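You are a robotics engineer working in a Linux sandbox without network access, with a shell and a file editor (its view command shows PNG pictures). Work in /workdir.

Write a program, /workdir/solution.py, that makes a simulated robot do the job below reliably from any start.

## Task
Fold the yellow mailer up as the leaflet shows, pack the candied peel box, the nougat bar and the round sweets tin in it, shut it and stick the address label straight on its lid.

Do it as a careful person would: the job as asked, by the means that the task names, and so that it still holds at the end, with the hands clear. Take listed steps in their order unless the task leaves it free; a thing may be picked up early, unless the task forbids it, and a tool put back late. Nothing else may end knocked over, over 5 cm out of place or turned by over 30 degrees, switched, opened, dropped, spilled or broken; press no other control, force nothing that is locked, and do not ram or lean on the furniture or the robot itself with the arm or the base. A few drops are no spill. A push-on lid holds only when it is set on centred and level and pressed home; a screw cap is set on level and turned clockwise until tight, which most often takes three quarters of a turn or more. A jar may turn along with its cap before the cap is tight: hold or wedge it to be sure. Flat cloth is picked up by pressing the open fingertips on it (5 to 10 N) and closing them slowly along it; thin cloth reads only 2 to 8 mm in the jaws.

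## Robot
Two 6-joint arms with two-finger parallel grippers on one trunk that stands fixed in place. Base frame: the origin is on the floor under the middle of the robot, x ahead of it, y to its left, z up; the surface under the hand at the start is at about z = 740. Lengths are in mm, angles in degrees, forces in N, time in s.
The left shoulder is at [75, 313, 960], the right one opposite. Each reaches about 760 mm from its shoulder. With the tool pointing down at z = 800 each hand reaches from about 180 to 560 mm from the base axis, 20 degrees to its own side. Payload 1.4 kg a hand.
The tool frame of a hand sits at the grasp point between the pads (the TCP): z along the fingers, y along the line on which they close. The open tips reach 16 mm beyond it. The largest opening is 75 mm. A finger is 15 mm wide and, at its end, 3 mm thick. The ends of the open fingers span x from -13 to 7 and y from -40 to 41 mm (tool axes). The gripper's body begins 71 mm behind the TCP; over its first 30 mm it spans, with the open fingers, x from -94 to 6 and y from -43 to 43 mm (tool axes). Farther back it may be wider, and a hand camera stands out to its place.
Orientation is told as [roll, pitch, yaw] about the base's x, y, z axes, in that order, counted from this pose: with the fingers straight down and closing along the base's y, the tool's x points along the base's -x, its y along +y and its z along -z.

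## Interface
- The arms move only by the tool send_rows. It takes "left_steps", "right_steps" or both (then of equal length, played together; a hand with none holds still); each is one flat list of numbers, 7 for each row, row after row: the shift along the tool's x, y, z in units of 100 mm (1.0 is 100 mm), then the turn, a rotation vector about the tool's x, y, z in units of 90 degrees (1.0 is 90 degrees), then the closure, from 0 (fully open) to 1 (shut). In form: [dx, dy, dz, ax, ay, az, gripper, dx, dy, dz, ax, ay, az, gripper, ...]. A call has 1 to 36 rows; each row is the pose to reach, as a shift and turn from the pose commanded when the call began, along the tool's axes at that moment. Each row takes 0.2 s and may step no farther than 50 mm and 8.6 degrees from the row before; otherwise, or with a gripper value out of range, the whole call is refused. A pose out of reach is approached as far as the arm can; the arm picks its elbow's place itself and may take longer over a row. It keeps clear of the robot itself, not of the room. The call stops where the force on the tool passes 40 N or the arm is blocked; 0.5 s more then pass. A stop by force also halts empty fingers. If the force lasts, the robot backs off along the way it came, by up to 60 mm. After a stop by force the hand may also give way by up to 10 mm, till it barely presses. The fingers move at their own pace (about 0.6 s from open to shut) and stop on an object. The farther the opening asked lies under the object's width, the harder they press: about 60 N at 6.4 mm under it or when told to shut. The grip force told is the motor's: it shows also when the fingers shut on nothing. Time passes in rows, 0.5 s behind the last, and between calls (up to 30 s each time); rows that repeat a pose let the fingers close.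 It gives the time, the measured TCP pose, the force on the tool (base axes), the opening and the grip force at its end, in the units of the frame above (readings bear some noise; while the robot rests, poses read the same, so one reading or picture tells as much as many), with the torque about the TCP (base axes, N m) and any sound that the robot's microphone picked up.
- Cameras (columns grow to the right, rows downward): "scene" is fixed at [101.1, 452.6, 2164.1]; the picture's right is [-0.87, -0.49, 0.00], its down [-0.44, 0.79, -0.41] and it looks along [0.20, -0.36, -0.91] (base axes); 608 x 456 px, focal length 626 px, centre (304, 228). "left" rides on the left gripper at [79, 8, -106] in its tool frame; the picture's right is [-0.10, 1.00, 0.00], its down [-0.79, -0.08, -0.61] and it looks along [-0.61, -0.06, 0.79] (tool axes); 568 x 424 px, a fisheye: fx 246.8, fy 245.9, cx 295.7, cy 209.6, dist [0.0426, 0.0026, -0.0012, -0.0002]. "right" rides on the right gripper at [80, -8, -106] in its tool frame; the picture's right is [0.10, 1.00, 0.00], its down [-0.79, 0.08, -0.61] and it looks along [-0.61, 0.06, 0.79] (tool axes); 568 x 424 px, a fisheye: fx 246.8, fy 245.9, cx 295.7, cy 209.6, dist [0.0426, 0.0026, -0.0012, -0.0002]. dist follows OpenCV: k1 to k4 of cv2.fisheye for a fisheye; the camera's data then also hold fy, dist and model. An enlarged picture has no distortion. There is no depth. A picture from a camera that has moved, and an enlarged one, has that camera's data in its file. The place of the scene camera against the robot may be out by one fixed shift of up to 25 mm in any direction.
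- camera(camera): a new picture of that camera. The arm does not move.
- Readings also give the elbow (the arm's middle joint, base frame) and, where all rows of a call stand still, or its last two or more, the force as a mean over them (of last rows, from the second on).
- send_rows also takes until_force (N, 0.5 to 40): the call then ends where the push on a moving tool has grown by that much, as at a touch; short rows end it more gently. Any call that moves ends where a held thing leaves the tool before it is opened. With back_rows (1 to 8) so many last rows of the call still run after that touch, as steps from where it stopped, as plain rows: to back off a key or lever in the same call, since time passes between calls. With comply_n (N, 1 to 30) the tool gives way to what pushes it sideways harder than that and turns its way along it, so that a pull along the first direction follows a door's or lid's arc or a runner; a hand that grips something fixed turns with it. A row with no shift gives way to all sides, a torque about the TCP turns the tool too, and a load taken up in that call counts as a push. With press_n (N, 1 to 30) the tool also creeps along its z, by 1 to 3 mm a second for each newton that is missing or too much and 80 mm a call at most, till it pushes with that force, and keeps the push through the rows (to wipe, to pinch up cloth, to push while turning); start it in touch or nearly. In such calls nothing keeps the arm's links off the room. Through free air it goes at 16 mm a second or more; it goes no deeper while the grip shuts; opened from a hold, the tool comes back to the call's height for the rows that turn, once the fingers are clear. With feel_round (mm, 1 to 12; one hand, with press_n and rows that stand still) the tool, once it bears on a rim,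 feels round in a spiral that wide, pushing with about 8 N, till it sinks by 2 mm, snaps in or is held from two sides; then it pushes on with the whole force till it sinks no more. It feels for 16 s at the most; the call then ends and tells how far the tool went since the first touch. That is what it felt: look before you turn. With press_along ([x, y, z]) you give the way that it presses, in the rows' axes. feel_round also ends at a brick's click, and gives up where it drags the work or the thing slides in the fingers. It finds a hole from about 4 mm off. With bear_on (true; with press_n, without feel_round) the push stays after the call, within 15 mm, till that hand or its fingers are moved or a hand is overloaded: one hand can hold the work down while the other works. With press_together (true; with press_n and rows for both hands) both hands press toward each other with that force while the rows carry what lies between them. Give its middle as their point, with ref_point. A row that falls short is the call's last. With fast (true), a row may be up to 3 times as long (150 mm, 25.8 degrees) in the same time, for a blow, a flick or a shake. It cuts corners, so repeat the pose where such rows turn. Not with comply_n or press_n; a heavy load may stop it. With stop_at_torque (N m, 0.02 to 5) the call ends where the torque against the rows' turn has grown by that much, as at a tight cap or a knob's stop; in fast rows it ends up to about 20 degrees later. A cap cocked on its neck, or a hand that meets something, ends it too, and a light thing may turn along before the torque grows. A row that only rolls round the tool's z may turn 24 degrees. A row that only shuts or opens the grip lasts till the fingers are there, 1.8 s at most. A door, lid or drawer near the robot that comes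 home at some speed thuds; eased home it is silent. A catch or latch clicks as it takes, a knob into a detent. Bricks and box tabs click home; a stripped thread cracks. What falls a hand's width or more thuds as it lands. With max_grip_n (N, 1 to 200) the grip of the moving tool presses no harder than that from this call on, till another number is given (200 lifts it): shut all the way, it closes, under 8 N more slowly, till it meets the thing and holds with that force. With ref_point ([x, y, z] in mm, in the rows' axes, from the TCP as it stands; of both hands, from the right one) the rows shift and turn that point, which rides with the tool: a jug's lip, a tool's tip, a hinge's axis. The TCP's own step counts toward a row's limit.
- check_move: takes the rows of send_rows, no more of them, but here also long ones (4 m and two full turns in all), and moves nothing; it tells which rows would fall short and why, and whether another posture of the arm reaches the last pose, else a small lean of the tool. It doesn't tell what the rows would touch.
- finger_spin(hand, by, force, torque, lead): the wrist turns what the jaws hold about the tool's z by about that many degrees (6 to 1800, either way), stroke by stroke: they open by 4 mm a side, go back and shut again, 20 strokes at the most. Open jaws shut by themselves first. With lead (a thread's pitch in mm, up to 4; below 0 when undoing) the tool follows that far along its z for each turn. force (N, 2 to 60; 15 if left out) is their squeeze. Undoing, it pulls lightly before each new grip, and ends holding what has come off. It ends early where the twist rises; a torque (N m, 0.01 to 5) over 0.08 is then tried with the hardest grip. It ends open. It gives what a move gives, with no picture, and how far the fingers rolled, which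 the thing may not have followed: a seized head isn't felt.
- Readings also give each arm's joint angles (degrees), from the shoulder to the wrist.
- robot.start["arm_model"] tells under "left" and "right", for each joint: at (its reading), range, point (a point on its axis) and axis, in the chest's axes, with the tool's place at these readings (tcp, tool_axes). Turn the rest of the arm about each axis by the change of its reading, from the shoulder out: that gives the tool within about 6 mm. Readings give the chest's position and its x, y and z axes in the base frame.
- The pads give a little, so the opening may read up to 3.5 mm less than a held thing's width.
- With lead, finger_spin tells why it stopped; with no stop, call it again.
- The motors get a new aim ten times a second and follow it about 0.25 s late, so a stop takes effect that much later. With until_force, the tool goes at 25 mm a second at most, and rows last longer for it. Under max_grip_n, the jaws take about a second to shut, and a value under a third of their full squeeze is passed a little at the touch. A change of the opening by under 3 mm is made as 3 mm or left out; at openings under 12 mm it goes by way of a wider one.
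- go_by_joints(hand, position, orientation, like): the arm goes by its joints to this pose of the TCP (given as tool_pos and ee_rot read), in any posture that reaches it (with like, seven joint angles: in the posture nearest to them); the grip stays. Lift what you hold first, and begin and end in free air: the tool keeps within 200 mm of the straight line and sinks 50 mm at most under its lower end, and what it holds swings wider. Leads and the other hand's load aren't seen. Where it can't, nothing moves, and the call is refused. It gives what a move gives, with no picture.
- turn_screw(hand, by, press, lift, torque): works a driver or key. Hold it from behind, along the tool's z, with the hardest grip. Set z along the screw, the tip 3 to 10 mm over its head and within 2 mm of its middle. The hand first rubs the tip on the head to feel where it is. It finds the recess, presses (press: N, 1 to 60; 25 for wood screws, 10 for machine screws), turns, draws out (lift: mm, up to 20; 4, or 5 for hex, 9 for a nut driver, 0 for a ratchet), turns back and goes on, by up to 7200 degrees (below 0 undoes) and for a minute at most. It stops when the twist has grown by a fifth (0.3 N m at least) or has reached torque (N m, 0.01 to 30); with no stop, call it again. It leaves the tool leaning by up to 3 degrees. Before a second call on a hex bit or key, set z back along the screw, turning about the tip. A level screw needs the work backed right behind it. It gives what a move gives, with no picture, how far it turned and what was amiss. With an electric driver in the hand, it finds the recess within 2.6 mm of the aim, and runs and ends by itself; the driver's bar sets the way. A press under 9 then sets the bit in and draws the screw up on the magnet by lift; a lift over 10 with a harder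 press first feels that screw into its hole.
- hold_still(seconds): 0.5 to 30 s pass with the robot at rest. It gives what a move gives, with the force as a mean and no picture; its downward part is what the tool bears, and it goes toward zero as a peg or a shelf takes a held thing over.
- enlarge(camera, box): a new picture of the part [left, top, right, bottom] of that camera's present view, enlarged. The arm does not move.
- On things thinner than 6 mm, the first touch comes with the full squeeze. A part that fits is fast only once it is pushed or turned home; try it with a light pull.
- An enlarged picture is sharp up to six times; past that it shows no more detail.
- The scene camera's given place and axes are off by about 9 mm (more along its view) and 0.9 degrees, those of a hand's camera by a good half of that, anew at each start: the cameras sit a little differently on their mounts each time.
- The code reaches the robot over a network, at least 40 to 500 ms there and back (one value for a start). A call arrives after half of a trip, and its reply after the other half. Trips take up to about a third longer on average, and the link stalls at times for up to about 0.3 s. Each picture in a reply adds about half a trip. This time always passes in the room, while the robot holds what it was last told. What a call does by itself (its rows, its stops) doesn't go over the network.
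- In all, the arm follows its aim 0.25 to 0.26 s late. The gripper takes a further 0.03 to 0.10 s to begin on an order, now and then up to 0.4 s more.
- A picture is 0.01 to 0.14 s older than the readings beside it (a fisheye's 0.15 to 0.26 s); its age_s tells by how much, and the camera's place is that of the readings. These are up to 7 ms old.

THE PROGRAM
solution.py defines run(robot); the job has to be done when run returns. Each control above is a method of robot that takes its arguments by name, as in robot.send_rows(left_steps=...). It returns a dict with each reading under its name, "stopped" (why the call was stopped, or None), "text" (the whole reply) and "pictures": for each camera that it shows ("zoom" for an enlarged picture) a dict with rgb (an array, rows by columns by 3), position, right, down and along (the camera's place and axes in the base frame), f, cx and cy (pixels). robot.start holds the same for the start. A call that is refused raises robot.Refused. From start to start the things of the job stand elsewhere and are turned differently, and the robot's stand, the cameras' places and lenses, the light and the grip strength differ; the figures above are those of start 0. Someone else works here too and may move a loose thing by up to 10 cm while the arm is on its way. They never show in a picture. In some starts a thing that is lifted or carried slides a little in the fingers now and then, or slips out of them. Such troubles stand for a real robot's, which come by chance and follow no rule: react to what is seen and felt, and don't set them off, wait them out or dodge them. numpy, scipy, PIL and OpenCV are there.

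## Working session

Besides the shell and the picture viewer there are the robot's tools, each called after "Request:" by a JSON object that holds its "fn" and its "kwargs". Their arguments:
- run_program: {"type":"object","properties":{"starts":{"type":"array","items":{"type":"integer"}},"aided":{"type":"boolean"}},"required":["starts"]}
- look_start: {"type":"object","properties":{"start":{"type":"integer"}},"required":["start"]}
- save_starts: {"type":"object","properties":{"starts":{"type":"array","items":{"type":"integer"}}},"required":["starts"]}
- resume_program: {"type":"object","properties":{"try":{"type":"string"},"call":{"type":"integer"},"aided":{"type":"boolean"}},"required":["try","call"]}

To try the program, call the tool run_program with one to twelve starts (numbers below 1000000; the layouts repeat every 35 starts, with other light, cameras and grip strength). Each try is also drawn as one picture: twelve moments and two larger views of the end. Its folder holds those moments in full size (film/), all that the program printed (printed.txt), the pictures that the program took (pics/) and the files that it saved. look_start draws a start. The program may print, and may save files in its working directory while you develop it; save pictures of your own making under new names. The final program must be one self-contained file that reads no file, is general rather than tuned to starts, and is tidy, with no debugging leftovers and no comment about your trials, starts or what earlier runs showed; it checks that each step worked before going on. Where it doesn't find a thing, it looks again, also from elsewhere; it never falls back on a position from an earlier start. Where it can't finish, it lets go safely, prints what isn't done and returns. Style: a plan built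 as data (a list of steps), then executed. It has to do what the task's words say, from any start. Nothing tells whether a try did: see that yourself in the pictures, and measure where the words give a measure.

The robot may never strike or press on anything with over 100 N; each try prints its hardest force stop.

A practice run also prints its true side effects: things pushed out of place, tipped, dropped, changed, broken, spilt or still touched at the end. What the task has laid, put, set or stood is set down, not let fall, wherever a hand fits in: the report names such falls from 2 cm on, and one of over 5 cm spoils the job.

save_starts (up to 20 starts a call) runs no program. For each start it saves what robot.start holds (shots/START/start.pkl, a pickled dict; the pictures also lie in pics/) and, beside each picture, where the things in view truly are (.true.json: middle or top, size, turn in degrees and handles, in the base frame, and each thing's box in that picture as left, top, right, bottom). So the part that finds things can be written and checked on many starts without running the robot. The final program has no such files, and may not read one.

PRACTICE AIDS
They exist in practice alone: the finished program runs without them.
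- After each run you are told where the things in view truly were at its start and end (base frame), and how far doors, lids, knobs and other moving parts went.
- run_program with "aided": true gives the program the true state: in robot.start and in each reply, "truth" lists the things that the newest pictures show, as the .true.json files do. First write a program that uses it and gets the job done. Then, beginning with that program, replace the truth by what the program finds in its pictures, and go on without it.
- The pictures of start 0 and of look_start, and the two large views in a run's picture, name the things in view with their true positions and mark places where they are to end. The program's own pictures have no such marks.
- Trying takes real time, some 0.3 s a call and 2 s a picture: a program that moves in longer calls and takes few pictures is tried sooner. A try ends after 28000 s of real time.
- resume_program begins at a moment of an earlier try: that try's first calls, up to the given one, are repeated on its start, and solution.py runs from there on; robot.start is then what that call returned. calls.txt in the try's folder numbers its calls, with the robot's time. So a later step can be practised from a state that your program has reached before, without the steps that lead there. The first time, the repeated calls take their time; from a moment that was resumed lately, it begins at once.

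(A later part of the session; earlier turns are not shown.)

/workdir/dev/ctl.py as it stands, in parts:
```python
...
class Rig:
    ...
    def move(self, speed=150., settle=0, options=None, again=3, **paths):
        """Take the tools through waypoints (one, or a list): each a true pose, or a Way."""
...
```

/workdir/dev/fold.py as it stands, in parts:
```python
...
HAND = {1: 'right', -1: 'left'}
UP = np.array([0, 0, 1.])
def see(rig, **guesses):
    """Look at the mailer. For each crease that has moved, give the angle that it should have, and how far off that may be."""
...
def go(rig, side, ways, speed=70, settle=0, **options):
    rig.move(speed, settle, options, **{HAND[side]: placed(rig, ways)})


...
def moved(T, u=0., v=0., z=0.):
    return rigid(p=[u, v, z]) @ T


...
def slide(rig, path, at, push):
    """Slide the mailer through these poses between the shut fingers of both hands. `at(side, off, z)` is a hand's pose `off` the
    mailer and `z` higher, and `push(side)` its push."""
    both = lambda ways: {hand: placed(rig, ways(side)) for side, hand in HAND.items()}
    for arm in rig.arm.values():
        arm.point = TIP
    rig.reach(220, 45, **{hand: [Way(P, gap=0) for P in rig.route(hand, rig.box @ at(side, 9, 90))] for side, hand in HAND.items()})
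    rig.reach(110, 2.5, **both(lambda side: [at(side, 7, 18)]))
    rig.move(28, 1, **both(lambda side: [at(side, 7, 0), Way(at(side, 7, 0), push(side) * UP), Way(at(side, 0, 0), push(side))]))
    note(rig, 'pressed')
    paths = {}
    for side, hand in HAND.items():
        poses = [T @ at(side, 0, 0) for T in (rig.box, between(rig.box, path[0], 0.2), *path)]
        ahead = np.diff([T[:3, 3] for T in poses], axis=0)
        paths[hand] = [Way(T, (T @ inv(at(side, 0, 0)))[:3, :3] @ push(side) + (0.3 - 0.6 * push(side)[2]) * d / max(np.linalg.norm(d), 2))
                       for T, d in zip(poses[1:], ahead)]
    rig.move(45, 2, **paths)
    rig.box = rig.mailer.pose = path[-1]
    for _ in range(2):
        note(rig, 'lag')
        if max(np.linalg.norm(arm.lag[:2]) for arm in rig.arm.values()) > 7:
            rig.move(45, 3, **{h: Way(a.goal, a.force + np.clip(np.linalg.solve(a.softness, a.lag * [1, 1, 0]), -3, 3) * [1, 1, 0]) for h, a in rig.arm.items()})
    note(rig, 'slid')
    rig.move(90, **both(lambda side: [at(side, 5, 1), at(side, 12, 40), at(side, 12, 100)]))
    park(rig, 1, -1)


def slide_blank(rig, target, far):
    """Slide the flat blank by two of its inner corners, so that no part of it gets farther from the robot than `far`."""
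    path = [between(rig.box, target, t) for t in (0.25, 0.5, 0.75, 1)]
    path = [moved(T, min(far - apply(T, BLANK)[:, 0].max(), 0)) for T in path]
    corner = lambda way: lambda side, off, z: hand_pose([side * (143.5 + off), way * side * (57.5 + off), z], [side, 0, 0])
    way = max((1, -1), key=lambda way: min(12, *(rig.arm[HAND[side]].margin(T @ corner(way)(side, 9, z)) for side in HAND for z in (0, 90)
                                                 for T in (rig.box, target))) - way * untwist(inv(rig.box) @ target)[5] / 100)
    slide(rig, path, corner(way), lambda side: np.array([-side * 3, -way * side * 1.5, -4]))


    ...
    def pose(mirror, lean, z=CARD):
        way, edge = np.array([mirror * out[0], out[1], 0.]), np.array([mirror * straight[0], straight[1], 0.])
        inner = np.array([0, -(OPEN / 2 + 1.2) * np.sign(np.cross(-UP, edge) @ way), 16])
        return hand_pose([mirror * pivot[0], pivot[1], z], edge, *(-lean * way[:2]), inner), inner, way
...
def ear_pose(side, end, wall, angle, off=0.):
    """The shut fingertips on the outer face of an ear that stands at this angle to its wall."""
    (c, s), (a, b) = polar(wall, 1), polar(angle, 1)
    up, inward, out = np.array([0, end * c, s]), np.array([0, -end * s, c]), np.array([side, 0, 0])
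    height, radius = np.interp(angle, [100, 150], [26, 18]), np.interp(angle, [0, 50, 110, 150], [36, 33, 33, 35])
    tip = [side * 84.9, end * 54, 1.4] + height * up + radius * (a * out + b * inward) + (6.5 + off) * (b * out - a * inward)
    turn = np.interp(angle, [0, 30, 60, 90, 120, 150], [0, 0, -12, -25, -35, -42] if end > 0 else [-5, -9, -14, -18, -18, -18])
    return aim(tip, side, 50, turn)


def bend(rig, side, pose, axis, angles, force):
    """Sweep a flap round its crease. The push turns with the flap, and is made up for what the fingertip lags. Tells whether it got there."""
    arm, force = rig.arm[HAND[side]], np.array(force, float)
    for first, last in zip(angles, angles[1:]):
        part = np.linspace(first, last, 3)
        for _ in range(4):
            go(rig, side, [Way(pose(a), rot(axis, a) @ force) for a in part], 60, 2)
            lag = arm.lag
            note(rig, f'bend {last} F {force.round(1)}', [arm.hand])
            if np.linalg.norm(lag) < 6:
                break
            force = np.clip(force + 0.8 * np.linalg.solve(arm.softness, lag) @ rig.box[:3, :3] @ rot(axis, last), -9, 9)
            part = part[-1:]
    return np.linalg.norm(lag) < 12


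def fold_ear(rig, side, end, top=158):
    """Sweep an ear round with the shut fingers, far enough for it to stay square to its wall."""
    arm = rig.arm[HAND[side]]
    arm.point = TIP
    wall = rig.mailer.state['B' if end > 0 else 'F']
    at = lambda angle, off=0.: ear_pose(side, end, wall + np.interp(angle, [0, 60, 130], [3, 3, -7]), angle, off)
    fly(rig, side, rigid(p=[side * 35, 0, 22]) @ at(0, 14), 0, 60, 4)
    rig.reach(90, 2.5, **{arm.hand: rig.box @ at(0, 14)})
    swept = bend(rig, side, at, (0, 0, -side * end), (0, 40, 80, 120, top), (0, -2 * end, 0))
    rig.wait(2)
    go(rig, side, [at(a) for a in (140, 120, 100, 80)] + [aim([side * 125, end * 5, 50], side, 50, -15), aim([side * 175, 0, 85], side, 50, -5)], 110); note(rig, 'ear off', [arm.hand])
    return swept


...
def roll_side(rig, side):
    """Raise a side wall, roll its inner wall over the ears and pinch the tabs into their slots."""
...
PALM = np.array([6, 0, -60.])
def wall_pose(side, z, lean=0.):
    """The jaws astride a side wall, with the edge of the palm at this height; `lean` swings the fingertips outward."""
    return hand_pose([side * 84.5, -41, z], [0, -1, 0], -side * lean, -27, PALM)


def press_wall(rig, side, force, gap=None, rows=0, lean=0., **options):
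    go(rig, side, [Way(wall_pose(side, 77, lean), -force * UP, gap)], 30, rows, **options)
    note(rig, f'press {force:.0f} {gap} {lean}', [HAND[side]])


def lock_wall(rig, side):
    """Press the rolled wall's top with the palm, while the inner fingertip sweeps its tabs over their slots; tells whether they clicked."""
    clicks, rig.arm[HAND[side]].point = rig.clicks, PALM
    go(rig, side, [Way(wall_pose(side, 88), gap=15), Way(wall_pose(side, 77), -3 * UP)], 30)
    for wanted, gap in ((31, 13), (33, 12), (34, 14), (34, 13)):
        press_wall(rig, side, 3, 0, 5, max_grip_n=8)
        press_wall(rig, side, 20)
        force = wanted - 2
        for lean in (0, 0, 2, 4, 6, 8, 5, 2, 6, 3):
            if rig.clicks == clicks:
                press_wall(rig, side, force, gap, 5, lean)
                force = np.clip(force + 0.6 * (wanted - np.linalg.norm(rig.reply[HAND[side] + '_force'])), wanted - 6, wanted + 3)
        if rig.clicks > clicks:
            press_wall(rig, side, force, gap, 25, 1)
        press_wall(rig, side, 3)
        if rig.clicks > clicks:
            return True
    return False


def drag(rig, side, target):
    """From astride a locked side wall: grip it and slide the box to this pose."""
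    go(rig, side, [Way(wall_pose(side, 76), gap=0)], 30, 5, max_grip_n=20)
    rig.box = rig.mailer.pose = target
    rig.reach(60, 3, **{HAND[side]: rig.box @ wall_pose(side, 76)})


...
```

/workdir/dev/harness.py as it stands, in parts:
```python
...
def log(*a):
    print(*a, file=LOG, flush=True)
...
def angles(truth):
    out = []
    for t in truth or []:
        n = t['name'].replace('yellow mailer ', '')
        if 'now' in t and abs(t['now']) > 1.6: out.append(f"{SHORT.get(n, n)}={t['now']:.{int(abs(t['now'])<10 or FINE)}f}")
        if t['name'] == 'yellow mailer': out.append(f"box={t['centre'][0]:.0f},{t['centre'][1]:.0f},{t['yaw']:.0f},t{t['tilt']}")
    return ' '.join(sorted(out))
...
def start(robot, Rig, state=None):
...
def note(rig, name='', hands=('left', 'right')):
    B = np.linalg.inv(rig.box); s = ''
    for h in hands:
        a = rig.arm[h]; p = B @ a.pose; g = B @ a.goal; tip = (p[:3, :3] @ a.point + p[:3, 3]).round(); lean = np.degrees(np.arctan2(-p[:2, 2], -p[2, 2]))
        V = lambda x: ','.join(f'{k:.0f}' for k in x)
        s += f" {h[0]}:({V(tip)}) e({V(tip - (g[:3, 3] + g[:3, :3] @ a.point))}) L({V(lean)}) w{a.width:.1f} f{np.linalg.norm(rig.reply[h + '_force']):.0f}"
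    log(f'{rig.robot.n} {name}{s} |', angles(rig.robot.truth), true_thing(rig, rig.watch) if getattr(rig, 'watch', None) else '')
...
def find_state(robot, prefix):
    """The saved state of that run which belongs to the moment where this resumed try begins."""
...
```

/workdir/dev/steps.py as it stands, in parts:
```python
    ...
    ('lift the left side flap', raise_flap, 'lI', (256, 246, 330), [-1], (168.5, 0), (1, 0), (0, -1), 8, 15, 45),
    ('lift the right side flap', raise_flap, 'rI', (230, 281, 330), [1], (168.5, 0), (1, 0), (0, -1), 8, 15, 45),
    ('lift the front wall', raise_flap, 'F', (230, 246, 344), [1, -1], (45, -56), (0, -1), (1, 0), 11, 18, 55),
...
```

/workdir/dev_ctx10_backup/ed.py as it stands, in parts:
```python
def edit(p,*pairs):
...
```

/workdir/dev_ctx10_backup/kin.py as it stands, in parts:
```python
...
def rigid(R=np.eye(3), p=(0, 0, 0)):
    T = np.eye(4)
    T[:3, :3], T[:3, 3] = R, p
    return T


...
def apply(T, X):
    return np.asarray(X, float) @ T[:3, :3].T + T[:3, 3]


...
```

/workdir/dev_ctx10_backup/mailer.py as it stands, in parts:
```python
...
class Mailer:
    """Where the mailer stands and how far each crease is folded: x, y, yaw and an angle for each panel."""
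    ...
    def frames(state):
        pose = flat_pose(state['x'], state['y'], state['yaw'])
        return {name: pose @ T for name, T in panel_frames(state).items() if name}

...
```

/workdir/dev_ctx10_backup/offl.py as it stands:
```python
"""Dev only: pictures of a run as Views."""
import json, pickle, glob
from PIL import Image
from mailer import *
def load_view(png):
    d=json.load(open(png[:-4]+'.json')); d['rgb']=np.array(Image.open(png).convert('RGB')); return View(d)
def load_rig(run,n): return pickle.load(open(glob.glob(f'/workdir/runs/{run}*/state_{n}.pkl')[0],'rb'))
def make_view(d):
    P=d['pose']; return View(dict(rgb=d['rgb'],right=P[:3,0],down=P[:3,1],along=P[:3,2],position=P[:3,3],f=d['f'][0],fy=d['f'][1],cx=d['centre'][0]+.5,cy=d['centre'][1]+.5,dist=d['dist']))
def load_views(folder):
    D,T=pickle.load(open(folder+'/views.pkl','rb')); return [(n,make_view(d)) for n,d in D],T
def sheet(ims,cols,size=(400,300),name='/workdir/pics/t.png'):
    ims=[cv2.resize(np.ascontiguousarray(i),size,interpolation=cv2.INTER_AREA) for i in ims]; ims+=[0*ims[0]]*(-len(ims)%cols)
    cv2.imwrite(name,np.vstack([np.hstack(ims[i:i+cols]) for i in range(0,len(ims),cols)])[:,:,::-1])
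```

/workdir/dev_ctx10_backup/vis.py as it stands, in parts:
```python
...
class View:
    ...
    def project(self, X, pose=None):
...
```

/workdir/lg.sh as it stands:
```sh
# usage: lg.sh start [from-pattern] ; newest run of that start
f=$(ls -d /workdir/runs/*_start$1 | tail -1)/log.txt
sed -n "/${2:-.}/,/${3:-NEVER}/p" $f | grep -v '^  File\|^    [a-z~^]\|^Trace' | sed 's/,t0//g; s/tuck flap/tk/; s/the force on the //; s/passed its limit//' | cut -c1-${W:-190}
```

```bash
cd /workdir && F='s/ [lr][bf]e=[0-9]*//g; s/ box=[-0-9,]*//'; W=150 sh lg.sh 9 '== 9' | sed "$F" | grep -v '!' | awk 'NR<22 || NR%4==0' ; echo; W=150 sh lg.sh 12 'room' | sed "$F" | head -30; sed -n '143,152p' runs/061_start3/calls.txt
```

```text
== 9 fold the left ears in call 210 t=522.0 B=81 F=83 lI=22
214 roll l:(-144,-4,93) e(-2,0,2) L(-48,-30) w59.6 f3 | B=81 F=83 lI=41 lO=54 lT=9.8 
215 roll l:(-83,-5,86) e(4,-1,7) L(-50,-30) w74.8 f4 | B=81 F=83 lI=42 lO=85 lT=9.8 
216 roll l:(-66,-4,61) e(2,-0,3) L(-32,-30) w66.8 f2 | B=80 F=83 lI=82 lO=90 lT=16 
217 roll l:(-74,-3,36) e(1,1,2) L(-7,-30) w39.2 f3 | B=80 F=83 lI=133 lO=90 lT=13 
220 roll l:(-77,-3,31) e(4,1,2) L(-1,-30) w24.4 f3 | B=81 F=83 lI=127 lO=90 lT=35 
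224 press 3 0 0.0 l:(-85,-43,77) e(-0,-2,-0) L(0,-27) w8.8 f5 | B=81 F=83 lI=120 lO=90 lT=60 
225 press 20 None 0.0 l:(-82,-40,78) e(3,1,1) L(-1,-27) w8.8 f23 | B=81 F=83 lI=119 lO=90 lT=61 
226 press 29 13 0 l:(-81,-41,75) e(4,0,-2) L(-1,-27) w12.8 f30 | B=81 F=83 lI=111 lO=90 lT=66 
227 press 30 13 0 l:(-80,-40,74) e(5,1,-3) L(-1,-27) w12.8 f30 | B=81 F=83 lI=110 lO=90 lT=67 
228 press 31 13 2 l:(-79,-41,75) e(5,0,-2) L(-0,-27) w13.2 f30 | B=81 F=83 lI=108 lO=90 lT=70 
229 press 31 13 4 l:(-78,-41,75) e(7,-0,-2) L(1,-26) w13.6 f31 | B=81 F=83 lI=108 lO=90 lT=69 
230 press 31 13 6 l:(-77,-41,74) e(8,-0,-3) L(2,-26) w14.4 f32 | B=81 F=83 lI=108 lO=90 lT=69 
231 press 31 13 8 l:(-77,-41,74) e(7,-0,-3) L(3,-26) w15.2 f31 | B=81 F=83 lI=109 lO=91 lT=69 
232 press 30 13 5 l:(-77,-38,78) e(8,3,1) L(2,-27) w13.6 f28 | B=82 F=83 lI=109 lO=90 lT=69 
233 press 33 13 2 l:(-78,-39,77) e(6,2,-0) L(0,-28) w12.8 f28 | B=82 F=83 lI=108 lO=90 lT=70 
234 press 34 13 6 l:(-77,-40,75) e(7,1,-2) L(2,-26) w14.0 f33 | B=82 F=83 lI=109 lO=90 lT=69 
235 press 33 13 3 l:(-78,-39,77) e(7,2,-0) L(1,-28) w13.2 f29 | B=82 F=83 lI=108 lO=90 lT=70 
236 press 3 None 0.0 l:(-83,-43,77) e(2,-2,0) L(0,-27) w12.8 f4 | B=82 F=83 lI=108 lO=90 lT=70 
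237 press 3 0 0.0 l:(-85,-42,77) e(-0,-1,0) L(0,-27) w8.8 f5 | B=82 F=83 lI=111 lO=90 lT=69 
238 press 20 None 0.0 l:(-82,-40,77) e(3,1,0) L(-0,-27) w8.8 f22 | B=82 F=83 lI=111 lO=90 lT=69 
241 press 33 12 2 l:(-78,-40,75) e(6,1,-2) L(-1,-27) w12.4 f30 | B=82 F=83 lI=108 lO=90 lT=69 
247 press 34 12 5 l:(-77,-40,74) e(8,1,-3) L(2,-27) w12.4 f37 | B=82 F=82 lI=109 lO=90 lT=70 
251 press 3 None 0.0 l:(-83,-42,77) e(2,-1,0) L(0,-27) w12.4 f7 | B=82 F=82 lI=110 lO=90 lT=69 
255 press 32 14 0 l:(-80,-39,74) e(4,2,-3) L(-1,-27) w13.2 f33 | B=82 F=82 lI=109 lO=90 lT=70 
259 press 32 14 8 l:(-77,-40,74) e(7,1,-3) L(4,-26) w15.2 f35 | B=82 F=82 lI=110 lO=90 lT=69 
263 press 33 14 3 l:(-79,-39,75) e(6,2,-2) L(1,-28) w13.6 f31 | B=82 F=82 lI=109 lO=90 lT=70 
267 press 32 13 0 l:(-80,-39,74) e(4,2,-3) L(-1,-27) w12.4 f34 | B=82 F=82 lI=109 lO=90 lT=70 
271 press 31 13 6 l:(-78,-40,74) e(7,1,-3) L(3,-26) w13.6 f34 | B=82 F=82 lI=110 lO=90 lT=69 
275 press 34 13 6 l:(-77,-40,74) e(8,1,-3) L(3,-26) w13.6 f38 | B=82 F=82 lI=110 lO=90 lT=69 
       ~~~~^^^^^^^^^^^^

room 203.50953600772286 -320.6024725700279 646.2459514439163
== 1 find room for folding call 43 t=89.7
44 SEE 0.90 x=363 y=-50 yaw=-121 |
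48 pressed l:(-149,-71,1) e(-5,-14,1) L(0,2) w0.0 f10 r:(150,60,0) e(6,3,0) L(-1,-0) w0.0 f10 | 
49 lag l:(-147,-54,3) e(-4,4,3) L(0,-1) w0.0 f7 r:(144,52,-0) e(1,-6,-0) L(0,1) w0.0 f8 | 
49 lag l:(-147,-54,3) e(-4,4,3) L(0,-1) w0.0 f7 r:(144,52,-0) e(1,-6,-0) L(0,1) w0.0 f8 | 
49 slid l:(-147,-54,3) e(-4,4,3) L(0,-1) w0.0 f7 r:(144,52,-0) e(1,-6,-0) L(0,1) w0.0 f8 | 
52 SEE 0.90 x=356 y=-73 yaw=-93 |
56 down l:(-195,-4,3) e(-3,-4,1) L(-1,1) w74.8 f13 | 
57 shut l:(-168,-5,4) e(0,-5,1) L(-2,1) w63.6 f18 | 
59 top 40 l:(-171,-6,7) e(-3,-6,4) L(40,2) w63.4 f19 | lI=41 
63 SEE 0.90 x=356 y=-70 yaw=-93 lI=19 | lI=20
== 2 lift the left side flap call 63 t=140.2 lI=20
64 SEE 0.89 x=356 y=-70 yaw=-93 | lI=20
68 pressed l:(-148,62,2) e(-5,5,2) L(1,-0) w0.0 f8 r:(152,-69,1) e(9,-12,1) L(-1,2) w0.0 f10 | lI=20 
69 lag l:(-129,64,2) e(14,7,2) L(-2,-2) w0.0 f7 r:(155,-62,2) e(12,-4,2) L(-2,0) w0.0 f11 | lI=20 
70 lag l:(-155,43,2) e(-12,-14,2) L(3,3) w0.0 f4 r:(137,-58,2) e(-6,-0,2) L(1,0) w0.0 f10 | lI=20 
71 slid l:(-154,42,1) e(-11,-15,1) L(3,3) w0.0 f3 r:(137,-58,2) e(-7,-0,2) L(1,0) w0.0 f9 | lI=20 
74 SEE 0.92 x=343 y=-23 yaw=-88 | lI=20
79 pressed l:(-154,-68,2) e(-10,-11,2) L(2,2) w0.0 f12 r:(146,59,1) e(3,2,1) L(-0,0) w0.0 f6 | lI=20 
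80 lag l:(-151,-67,2) e(-7,-9,2) L(1,2) w0.0 f12 r:(134,64,1) e(-9,6,1) L(1,-1) w0.0 f6 | lI=20 
81 lag l:(-147,-64,2) e(-3,-6,2) L(1,2) w0.0 f13 r:(137,60,1) e(-6,2,1) L(1,-1) w0.0 f7 | lI=20 
82 slid l:(-121,-33,1) e(23,25,1) L(-4,-5) w0.0 f8 r:(178,27,3) e(35,-31,3) L(-6,6) w0.0 f4 | lI=20 
85 SEE 0.88 x=353 y=-56 yaw=-97 | lI=20
87 SEE 0.90 x=353 y=-56 yaw=-97 | lI=20
91 pressed l:(-150,62,2) e(-7,5,2) L(1,-1) w0.0 f8 r:(155,-70,1) e(12,-12,1) L(-2,2) w0.0 f12 | lI=20 
92 lag l:(-131,66,2) e(12,9,2) L(-2,-2) w0.0 f8 r:(147,-64,1) e(4,-6,1) L(-0,0) w0.0 f12 | lI=20 
93 lag l:(-154,39,2) e(-11,-18,2) L(2,3) w0.0 f3 r:(139,-54,1) e(-4,4,1) L(1,-1) w0.0 f10 | lI=20 
94 slid l:(-165,26,2) e(-22,-31,2) L(4,5) w0.0 f6 r:(132,-46,2) e(-12,12,2) L(2,-3) w0.0 f7 | lI=20 
97 SEE 0.91 x=346 y=-22 yaw=-86 | lI=20
143 330.8 s send_rows
144 330.9 s enlarge
145 335.8 s send_rows
146 337.6 s send_rows
147 339.9 s send_rows
148 343.1 s send_rows
149 344.7 s send_rows
150 345.6 s send_rows
151 347.2 s send_rows
```

```bash
cd /workdir && cat dev/ed.py && for s in 1 2 3 4 9; do echo "# $s"; W=130 sh lg.sh $s 'room' '== 5' | grep -A1 'slid\|^room' | grep -v '^--\|^==' | sed 's/ L([-0-9,]*) w0.0//g; s/|.*//'; done
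```

```text
def edit(p,*pairs):
    p='/workdir/dev/'+p; s=open(p).read()
    for a,b in pairs:
        if isinstance(a,tuple):
            i=s.index(a[0]); j=s.index(a[1],i+1) if a[1] else len(s); s=s[:i]+b+s[j:]
        else:
            assert s.count(a)==1,(p,a,s.count(a)); s=s.replace(a,b)
    open(p,'w').write(s)
# 1
room 220.80741275361856 -340.02652022289635 652.3057378934411
51 slid l:(-143,-29,4) e(1,29,4) f5 r:(139,22,2) e(-4,-36,2) f1 
54 SEE 0.92 x=324 y=-33 yaw=-100 
65 slid l:(-138,57,1) e(6,-0,1) f4 r:(157,-5,10) e(14,53,10) f4 
68 SEE 0.90 x=367 y=-53 yaw=-80 
75 slid l:(-139,-59,0) e(5,-1,0) f6 r:(147,39,2) e(4,-18,2) f9 
78 SEE 0.91 x=339 y=-50 yaw=-95 
101 slid l:(-165,28,2) e(-22,-29,2) f5 r:(135,-25,4) e(-8,32,4) f5 
104 SEE 0.87 x=351 y=-41 yaw=-84 
# 2
# 3
room 253.07267909268757 -309.6404579722313 711.28790412817
52 slid l:(-142,61,1) e(1,4,1) f8 r:(138,-52,3) e(-6,6,3) f8 
55 SEE 0.89 x=351 y=-10 yaw=-88 
# 4
room 445.40254718376775 -158.6016459978925 604.3051384314873
50 slid l:(-150,-59,1) e(-6,-1,1) f14 r:(139,54,-0) e(-4,-4,-0) f9 
53 SEE 0.90 x=335 y=149 yaw=-91 
89 slid l:(-137,55,-0) e(7,-2,-0) f5 r:(148,-67,1) e(5,-10,1) f13 
92 SEE 0.88 x=339 y=142 yaw=-90 
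113 slid l:(-148,30,1) e(-5,-28,1) f5 r:(149,-61,2) e(6,-3,2) f7 
116 SEE 0.77 x=318 y=150 yaw=-86 
# 9
room 325.4936658124612 -201.10569794006545 727.9324420797495
58 slid l:(-153,34,3) e(-10,-24,3) f6 r:(139,-57,2) e(-4,0,2) f6 
61 SEE 0.94 x=344 y=64 yaw=-85 
80 slid l:(-145,-46,2) e(-2,12,2) f8 r:(136,54,1) e(-8,-4,1) f4 
83 SEE 0.92 x=345 y=91 yaw=-92 
115 slid l:(-144,59,1) e(-0,1,1) f10 r:(139,-56,2) e(-4,1,2) f7 
118 SEE 0.89 x=345 y=61 yaw=-89 
```

```bash
cd /workdir && cp -r dev dev_ctx11_backup && python3 - <<'E'
import sys; sys.path.insert(0,'/workdir/dev')
from ed import edit
edit('fold.py',
(("    rig.move(45, 2, **paths)\n","    rig.move(90, **both(lambda side: [at(side, 5, 1)"),
'''    rig.move(45, 2, **paths)
    rig.box = rig.mailer.pose = path[-1]
    note(rig, 'lag')
    rig.move(1, 3, **both(lambda side: [Way(at(side, 0, 0.8), push(side) * [0.4, 0.4, 0])]))
    note(rig, 'slid')
'''),
("(0.3 - 0.6 * push(side)[2])","(0.3 - 0.3 * push(side)[2])"),
("np.array([-side * 3, -way * side * 1.5, -4])","np.array([-side * 2.2, -way * side * 1.2, -3])"),
(("def bend(","def fold_ear"),
'''def bend(rig, side, pose, axis, angles, force):
    """Sweep a flap round its crease. The push turns with the flap, and is made up for what the fingertip lags. Tells whether it got there."""
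    arm, size = rig.arm[HAND[side]], np.linalg.norm(force)
    ahead = lambda angle: rot(axis, angle) @ force / np.linalg.norm(force)
    for first, last in zip(angles, angles[1:]):
        part, way = np.linspace(first, last, 3), rig.box[:3, :3] @ ahead(last)
        for _ in range(4):
            go(rig, side, [Way(pose(a), size * ahead(a)) for a in part], 60, 2)
            lag = arm.lag @ way
            note(rig, f'bend {last} F {size:.1f}', [arm.hand])
            if abs(lag) > 6:
                size = np.clip(size + 0.7 * lag / (way @ arm.softness @ way), 1.5, 9)
            if lag < 6:
                break
            part = part[-1:]
    return lag < 12


'''),
("    return aim(tip, side, 50, turn)","    return aim(tip, side, 50 - off / 2, turn)"),
("rigid(p=[side * 35, 0, 22]) @ at(0, 14)","moved(at(0, 14), side * 28, 0, 30)"),
("(0, -2 * end, 0))","(0, -1.6 * end, 0))"),
)
edit('steps.py',
(("    for _ in range(4):\n        state = see(rig)","        slide_blank("),
'''    for slack in (0, 2, 6, 10, 14):
        state = see(rig)
        if (-7 - slack / 2 < state['x'] - x < 16 + slack and low - slack < state['y'] < high + slack and abs(state['y'] - y) < 40
                and abs(state['yaw'] + 90) < 5 + slack / 4):
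            return
'''),
("(230, 281, 330)","(218, 281, 330)"))
E
cat > solution.py <<'E'
import sys; sys.path.insert(0,'/workdir/dev')
from steps import *
from harness import *
import harness
def run(robot):
    rig=start(robot,Rig,find_state(robot,'061')); harness.FINE=True
    try:
        side=-1; roll_side(rig,side)
        rig.arm[HAND[side]].point=PALM
        go(rig, side, [Way(wall_pose(side, 88), gap=15), Way(wall_pose(side, 77), -3 * UP)], 30)
        for grip in (3,5,2):
            press_wall(rig,side,3,0,10,max_grip_n=grip)
            for f in (15,24,30,30,30):
                if not rig.clicks: press_wall(rig,side,f,None,5)
            for f in (30,30):
                if not rig.clicks: press_wall(rig,side,f,13,5)
            if rig.clicks: break
            press_wall(rig,side,3)
    except Exception:
        log(traceback.format_exc())
E
python3 -c "
import sys; sys.path.insert(0,'/workdir/dev'); import steps"
```

```text
(no output)
```

Request:
{"fn": "resume_program", "kwargs": {"try": "061_start9", "call": 210, "aided": true}}

```text
start 9: the program ran to its end; ended at 565 s after 19 calls; force stops 0; side effects: parcel is still touched; parcel left roll is still touched; picture: runs/064_start9/film.png
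truly, at the start (base frame, mm): yellow mailer middle [435.0, 34.0, 741.0], turned -83.0 degrees; candied peel box middle [438.0, 418.0, 757.0], turned -110.0 degrees; yellow mailer inside top [439.0, 34.0, 743.0], turned -83.0 degrees; nougat bar middle [515.0, 396.0, 757.0], turned -103.0 degrees; round sweets tin middle [361.0, 440.0, 757.0], turned -106.0 degrees; address label middle [381.0, -294.0, 815.0], turned -79.0 degrees; label feeder middle [423.0, -286.0, 777.0], turned -79.0 degrees; yellow mailer right inner wall middle [458.0, -169.0, 741.0], turned to 0.0 degrees (shut 90.0, open 0.0); order board middle [438.0, 418.0, 744.0], turned -106.0 degrees; yellow mailer right wall top middle [453.0, -130.0, 741.0], turned to 0.0 degrees (shut 90.0, open 0.0); yellow mailer right front ear middle [359.0, -84.0, 741.0], turned to -0.0 degrees (shut 90.0, open 0.0); yellow mailer right outer wall middle [449.0, -90.0, 741.0], turned to -0.0 degrees (shut 90.0, open 0.0); yellow mailer left inner wall middle [412.0, 237.0, 741.0], turned to 0.0 degrees (shut 90.0, open 0.0); yellow mailer left wall top middle [416.0, 198.0, 741.0], turned to 0.0 degrees (shut 90.0, open 0.0); yellow mailer right back ear middle [536.0, -64.0, 741.0], turned to 0.0 degrees (shut 90.0, open 0.0)
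truly, at the end (base frame, mm): yellow mailer middle [409.0, 50.0, 741.0], turned -91.0 degrees; candied peel box middle [438.0, 418.0, 757.0], turned -110.0 degrees; yellow mailer inside top [413.0, 50.0, 743.0], turned -91.0 degrees; nougat bar middle [515.0, 396.0, 757.0], turned -103.0 degrees; round sweets tin middle [361.0, 440.0, 757.0], turned -106.0 degrees; address label middle [381.0, -294.0, 815.0], turned -79.0 degrees; yellow mailer left outer wall middle [410.0, 139.0, 778.0], turned to 89.6 degrees (shut 90.0, open 0.0); yellow mailer left inner wall middle [410.0, 132.0, 780.0], turned to 98.7 degrees (shut 90.0, open 0.0); yellow mailer left front ear middle [378.0, 136.0, 778.0], turned to 89.5 degrees (shut 90.0, open 0.0); yellow mailer left back ear middle [445.0, 135.0, 780.0], turned to 89.9 degrees (shut 90.0, open 0.0); yellow mailer left wall top middle [410.0, 136.0, 815.0], turned to 80.6 degrees (shut 90.0, open 0.0); yellow mailer right outer wall middle [408.0, -75.0, 742.0], turned to 0.0 degrees (shut 90.0, open 0.0); yellow mailer right back ear middle [467.0, -59.0, 776.0], turned to -1.0 degrees (shut 90.0, open 0.0); yellow mailer right front ear middle [351.0, -58.0, 776.0], turned to -1.1 degrees (shut 90.0, open 0.0); yellow mailer back wall middle [468.0, 50.0, 778.0], turned to 82.1 degrees (shut 90.0, open 0.0); yellow mailer front wall middle [353.0, 51.0, 778.0], turned to 86.7 degrees (shut 90.0, open 0.0)
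truly, parts that move: yellow mailer right inner wall turns from 90 (shut) to 0 (open) degrees: 0 at the start, 0 to 36.1 on the way, 16.1 at the end; yellow mailer right wall top turns from 90 (shut) to 0 (open) degrees: 0 at the start, -0.4 to 1.1 on the way, 0.3 at the end; yellow mailer right front ear turns from 90 (shut) to 0 (open) degrees: -0 at the start, -5.4 to 1.4 on the way, -1.1 at the end; yellow mailer right outer wall turns from 90 (shut) to 0 (open) degrees: -0 at the start, -0.1 to 0.8 on the way, 0 at the end; yellow mailer left inner wall turns from 90 (shut) to 0 (open) degrees: 0 at the start, 0 to 133.7 on the way, 98.7 at the end; yellow mailer left wall top turns from 90 (shut) to 0 (open) degrees: 0 at the start, -0.3 to 80.6 on the way, 80.6 at the end; yellow mailer right back ear turns from 90 (shut) to 0 (open) degrees: 0 at the start, -6.7 to 8 on the way, -1 at the end; yellow mailer left front ear turns from 90 (shut) to 0 (open) degrees: -0 at the start, -5.4 to 149.2 on the way, 89.5 at the end
```

```bash
cd /workdir && cat > lk.sh <<'E'
W=250 sh lg.sh "$@" | grep 'press\|click\|FAIL\|Troub' | sed 's/ [lr][bf]e=[-0-9.]*//g; s/ box=[-0-9,]*//; s/ [lr]:([-0-9,]*)//; s/ send_rows None//' | cut -c1-130
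E
sh lk.sh 9
```

```text
223 press 3 0 0.0 e(-0,-1,-0) L(-0,-27) w9.2 f6 | B=80.6 F=82.6 lI=119.5 lO=90.3 lT=60.1 
224 press 15 None 0.0 e(3,2,1) L(-1,-27) w9.2 f17 | B=80.6 F=82.6 lI=117.7 lO=90.3 lT=62.0 
225 press 24 None 0.0 e(3,2,-0) L(-1,-27) w9.2 f26 | B=80.8 F=82.6 lI=114.4 lO=90.1 lT=65.5 
226 press 30 None 0.0 e(3,2,-2) L(-1,-27) w9.2 f30 | B=81.0 F=82.6 lI=111.9 lO=90.0 lT=68.0 
227 press 30 None 0.0 e(3,2,-2) L(-1,-27) w9.2 f30 | B=81.3 F=82.6 lI=110.3 lO=89.9 lT=69.7 
228 press 30 None 0.0 e(3,2,-3) L(-1,-27) w9.2 f30 | B=81.5 F=82.6 lI=108.8 lO=89.9 lT=71.2 
   !229 ['heard: click, click']
229 press 30 13 0.0 e(4,2,-4) L(-1,-27) w12.8 f29 | B=82.0 F=86.4 lI=98.9 lO=89.7 lT=80.5 
```

```bash
cd /workdir && python3 - <<'E'
import sys; sys.path.insert(0,'/workdir/dev')
from ed import edit
edit('fold.py',
(("def lock_wall(","def drag("),
'''def lock_wall(rig, side):
    """Press the rolled wall's top with the palm, while a light pinch keeps its tabs over their slots; tells whether they clicked."""
    clicks, rig.arm[HAND[side]].point = rig.clicks, PALM
    go(rig, side, [Way(wall_pose(side, 88), gap=15), Way(wall_pose(side, 77), -3 * UP)], 30)
    for wanted, pinch in ((31, 3), (33, 2.2), (34, 4.5), (34, 3)):
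        press_wall(rig, side, 3, 0, 10, max_grip_n=pinch)
        press_wall(rig, side, 20)
        force = wanted - 2
        for gap in [0] * 7 + [13] * 4:
            if rig.clicks == clicks:
                press_wall(rig, side, force, gap, 5)
                force = np.clip(force + 0.6 * (wanted - np.linalg.norm(rig.reply[HAND[side] + '_force'])), wanted - 6, wanted + 3)
        if rig.clicks > clicks:
            press_wall(rig, side, force, 13, 25)
        press_wall(rig, side, 3)
        if rig.clicks > clicks:
            return True
    return False


'''))
from offl import *
ims=[]
for f,lid in (('0477_first',75.4),('0499_last',90)):
    d,st,_,split,T=pickle.load(open(f'runs/062_start2/view_{f}_scene.pkl','rb'))
    v=make_view(d); F=Mailer.frames(dict(st,B=91,lid=lid))['lid']
    U,V=np.meshgrid(np.arange(-90,90,1/3),np.arange(240,115,-1/3))
    px=v.project(apply(F,np.c_[U.ravel(),V.ravel(),0*U.ravel()])).astype(np.float32).reshape(*U.shape,2)
    im=cv2.remap(v.rgb,px[...,0],px[...,1],cv2.INTER_LINEAR); ims.append(im)
    y=cv2.remap(v.yellow,px[...,0],px[...,1],cv2.INTER_LINEAR)
    col=np.median(y[100:280],0); row=np.median(y[:,100:440],1)
    print([(round(U[0,a+np.argmin(col[a:b])],1),round(col[a:b].min(),2)) for a,b in ((50,90),(450,492))],[(round(V[a+np.argmin(row[a:b]),0],1),round(row[a:b].min(),2)) for a,b in ((38,80),(290,335))],np.median(y))
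cv2.imwrite('pics/t.png',np.hstack(ims)[:,:,::-1])
E
cat dev/vis.py | sed -n 1,60p
```

```text
[(np.float64(-72.0), np.float32(0.05)), (np.float64(69.3), np.float32(0.2))] [(np.float64(225.3), np.float32(0.1)), (np.float64(133.3), np.float32(0.12))] 0.7766441
[(np.float64(-72.0), np.float32(0.05)), (np.float64(69.0), np.float32(0.19))] [(np.float64(225.3), np.float32(0.08)), (np.float64(133.0), np.float32(0.08))] 0.78576636
from kin import *

CARD = 2.7          # thickness of the card


class View:
    """A picture with its camera; `pose` takes camera axes (right, down, along) to the base frame."""

    def __init__(self, picture):
        self.rgb = picture['rgb']
        R = Rot.from_matrix(np.array([picture['right'], picture['down'], picture['along']]).T).as_matrix()
        self.told = rigid(R, picture['position'])
        self.pose = self.told.copy()
        self.f = np.array([picture['f'], picture.get('fy', picture['f'])])
        self.centre = np.array([picture['cx'], picture['cy']]) - 0.5
        self.dist = picture.get('dist')
        smooth = cv2.GaussianBlur(self.rgb.astype(np.float32), (0, 0), 0.7)
        r, g, b = smooth[..., 0], smooth[..., 1], smooth[..., 2]
        self.bright = np.maximum(r, g)
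        self.yellow = (g - b) / (r + g + b + 30) * 3

    def project(self, X, pose=None):
        pose = self.pose if pose is None else pose
        c = (np.asarray(X, float) - pose[:3, 3]) @ pose[:3, :3]
        if self.dist is None:
            return c[..., :2] / c[..., 2:] * self.f + self.centre
        r = np.hypot(c[..., 0], c[..., 1]) + 1e-9
        t = np.minimum(np.arctan2(r, c[..., 2]), 1.6)
        k = self.dist
        d = t * (1 + t ** 2 * (k[0] + t ** 2 * (k[1] + t ** 2 * (k[2] + t ** 2 * k[3]))))
        return c[..., :2] * (d / r)[..., None] * self.f + self.centre

    def sample(self, image, px, outside=0):
        px = np.asarray(px, np.float32)
        flat = px.reshape(px.shape[0], -1, 2)
        out = cv2.remap(image, flat[..., 0], flat[..., 1], cv2.INTER_LINEAR, borderValue=outside)
        return out.reshape(px.shape[:-1] + image.shape[2:])


HALF = [(0, -115.5), (7.5, -118.5), (11, -126.3), (84.9, -126.3), (84.9, -124.5), (109.5, -122.5), (134.4, -108.5), (134.4, -60.5),
        (130.5, -56.5), (86, -56.5), (86, -54.5), (93, -54.8), (161.3, -54.8), (161.3, -51), (237.9, -48), (237.9, 48), (161.3, 51),
        (161.3, 54.8), (93, 54.8), (86, 54.5), (86, 56.5), (130.5, 56.5), (134.4, 60.5), (134.4, 108.5), (109.5, 122.8), (84.9, 124.5), (84.9, 126.8),
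        (76.6, 126.8), (76.6, 129), (88, 130.5), (99, 135), (110, 142), (125, 156), (140, 173), (140, 201.5), (76.6, 223.5), (76.6, 229.6),
        (71.8, 229.6), (71.8, 274), (70, 284), (65.5, 290.5), (58, 294.8), (49, 296), (0, 296)]
OUTLINE = np.array(HALF + [(-u, v) for u, v in HALF[-2:0:-1]])
BLANK = np.c_[OUTLINE, np.zeros(len(OUTLINE))]


def edge_samples(polygon, step=5., shortest=10.):
    """Points along a counter-clockwise polygon's longer sides, with their outward normals."""
    points, normals, ids = [], [], []
    for i, (a, b) in enumerate(zip(polygon, np.roll(polygon, -1, 0))):
        length = np.linalg.norm(b - a)
        if length >= shortest:
            d = (b - a) / length
            for t in np.linspace(3, length - 3, int(length / step)):
                points.append(a + t * d)
                normals.append([d[1], -d[0]])
                ids.append(i)
    return np.array(points), np.array(normals), np.array(ids)
```

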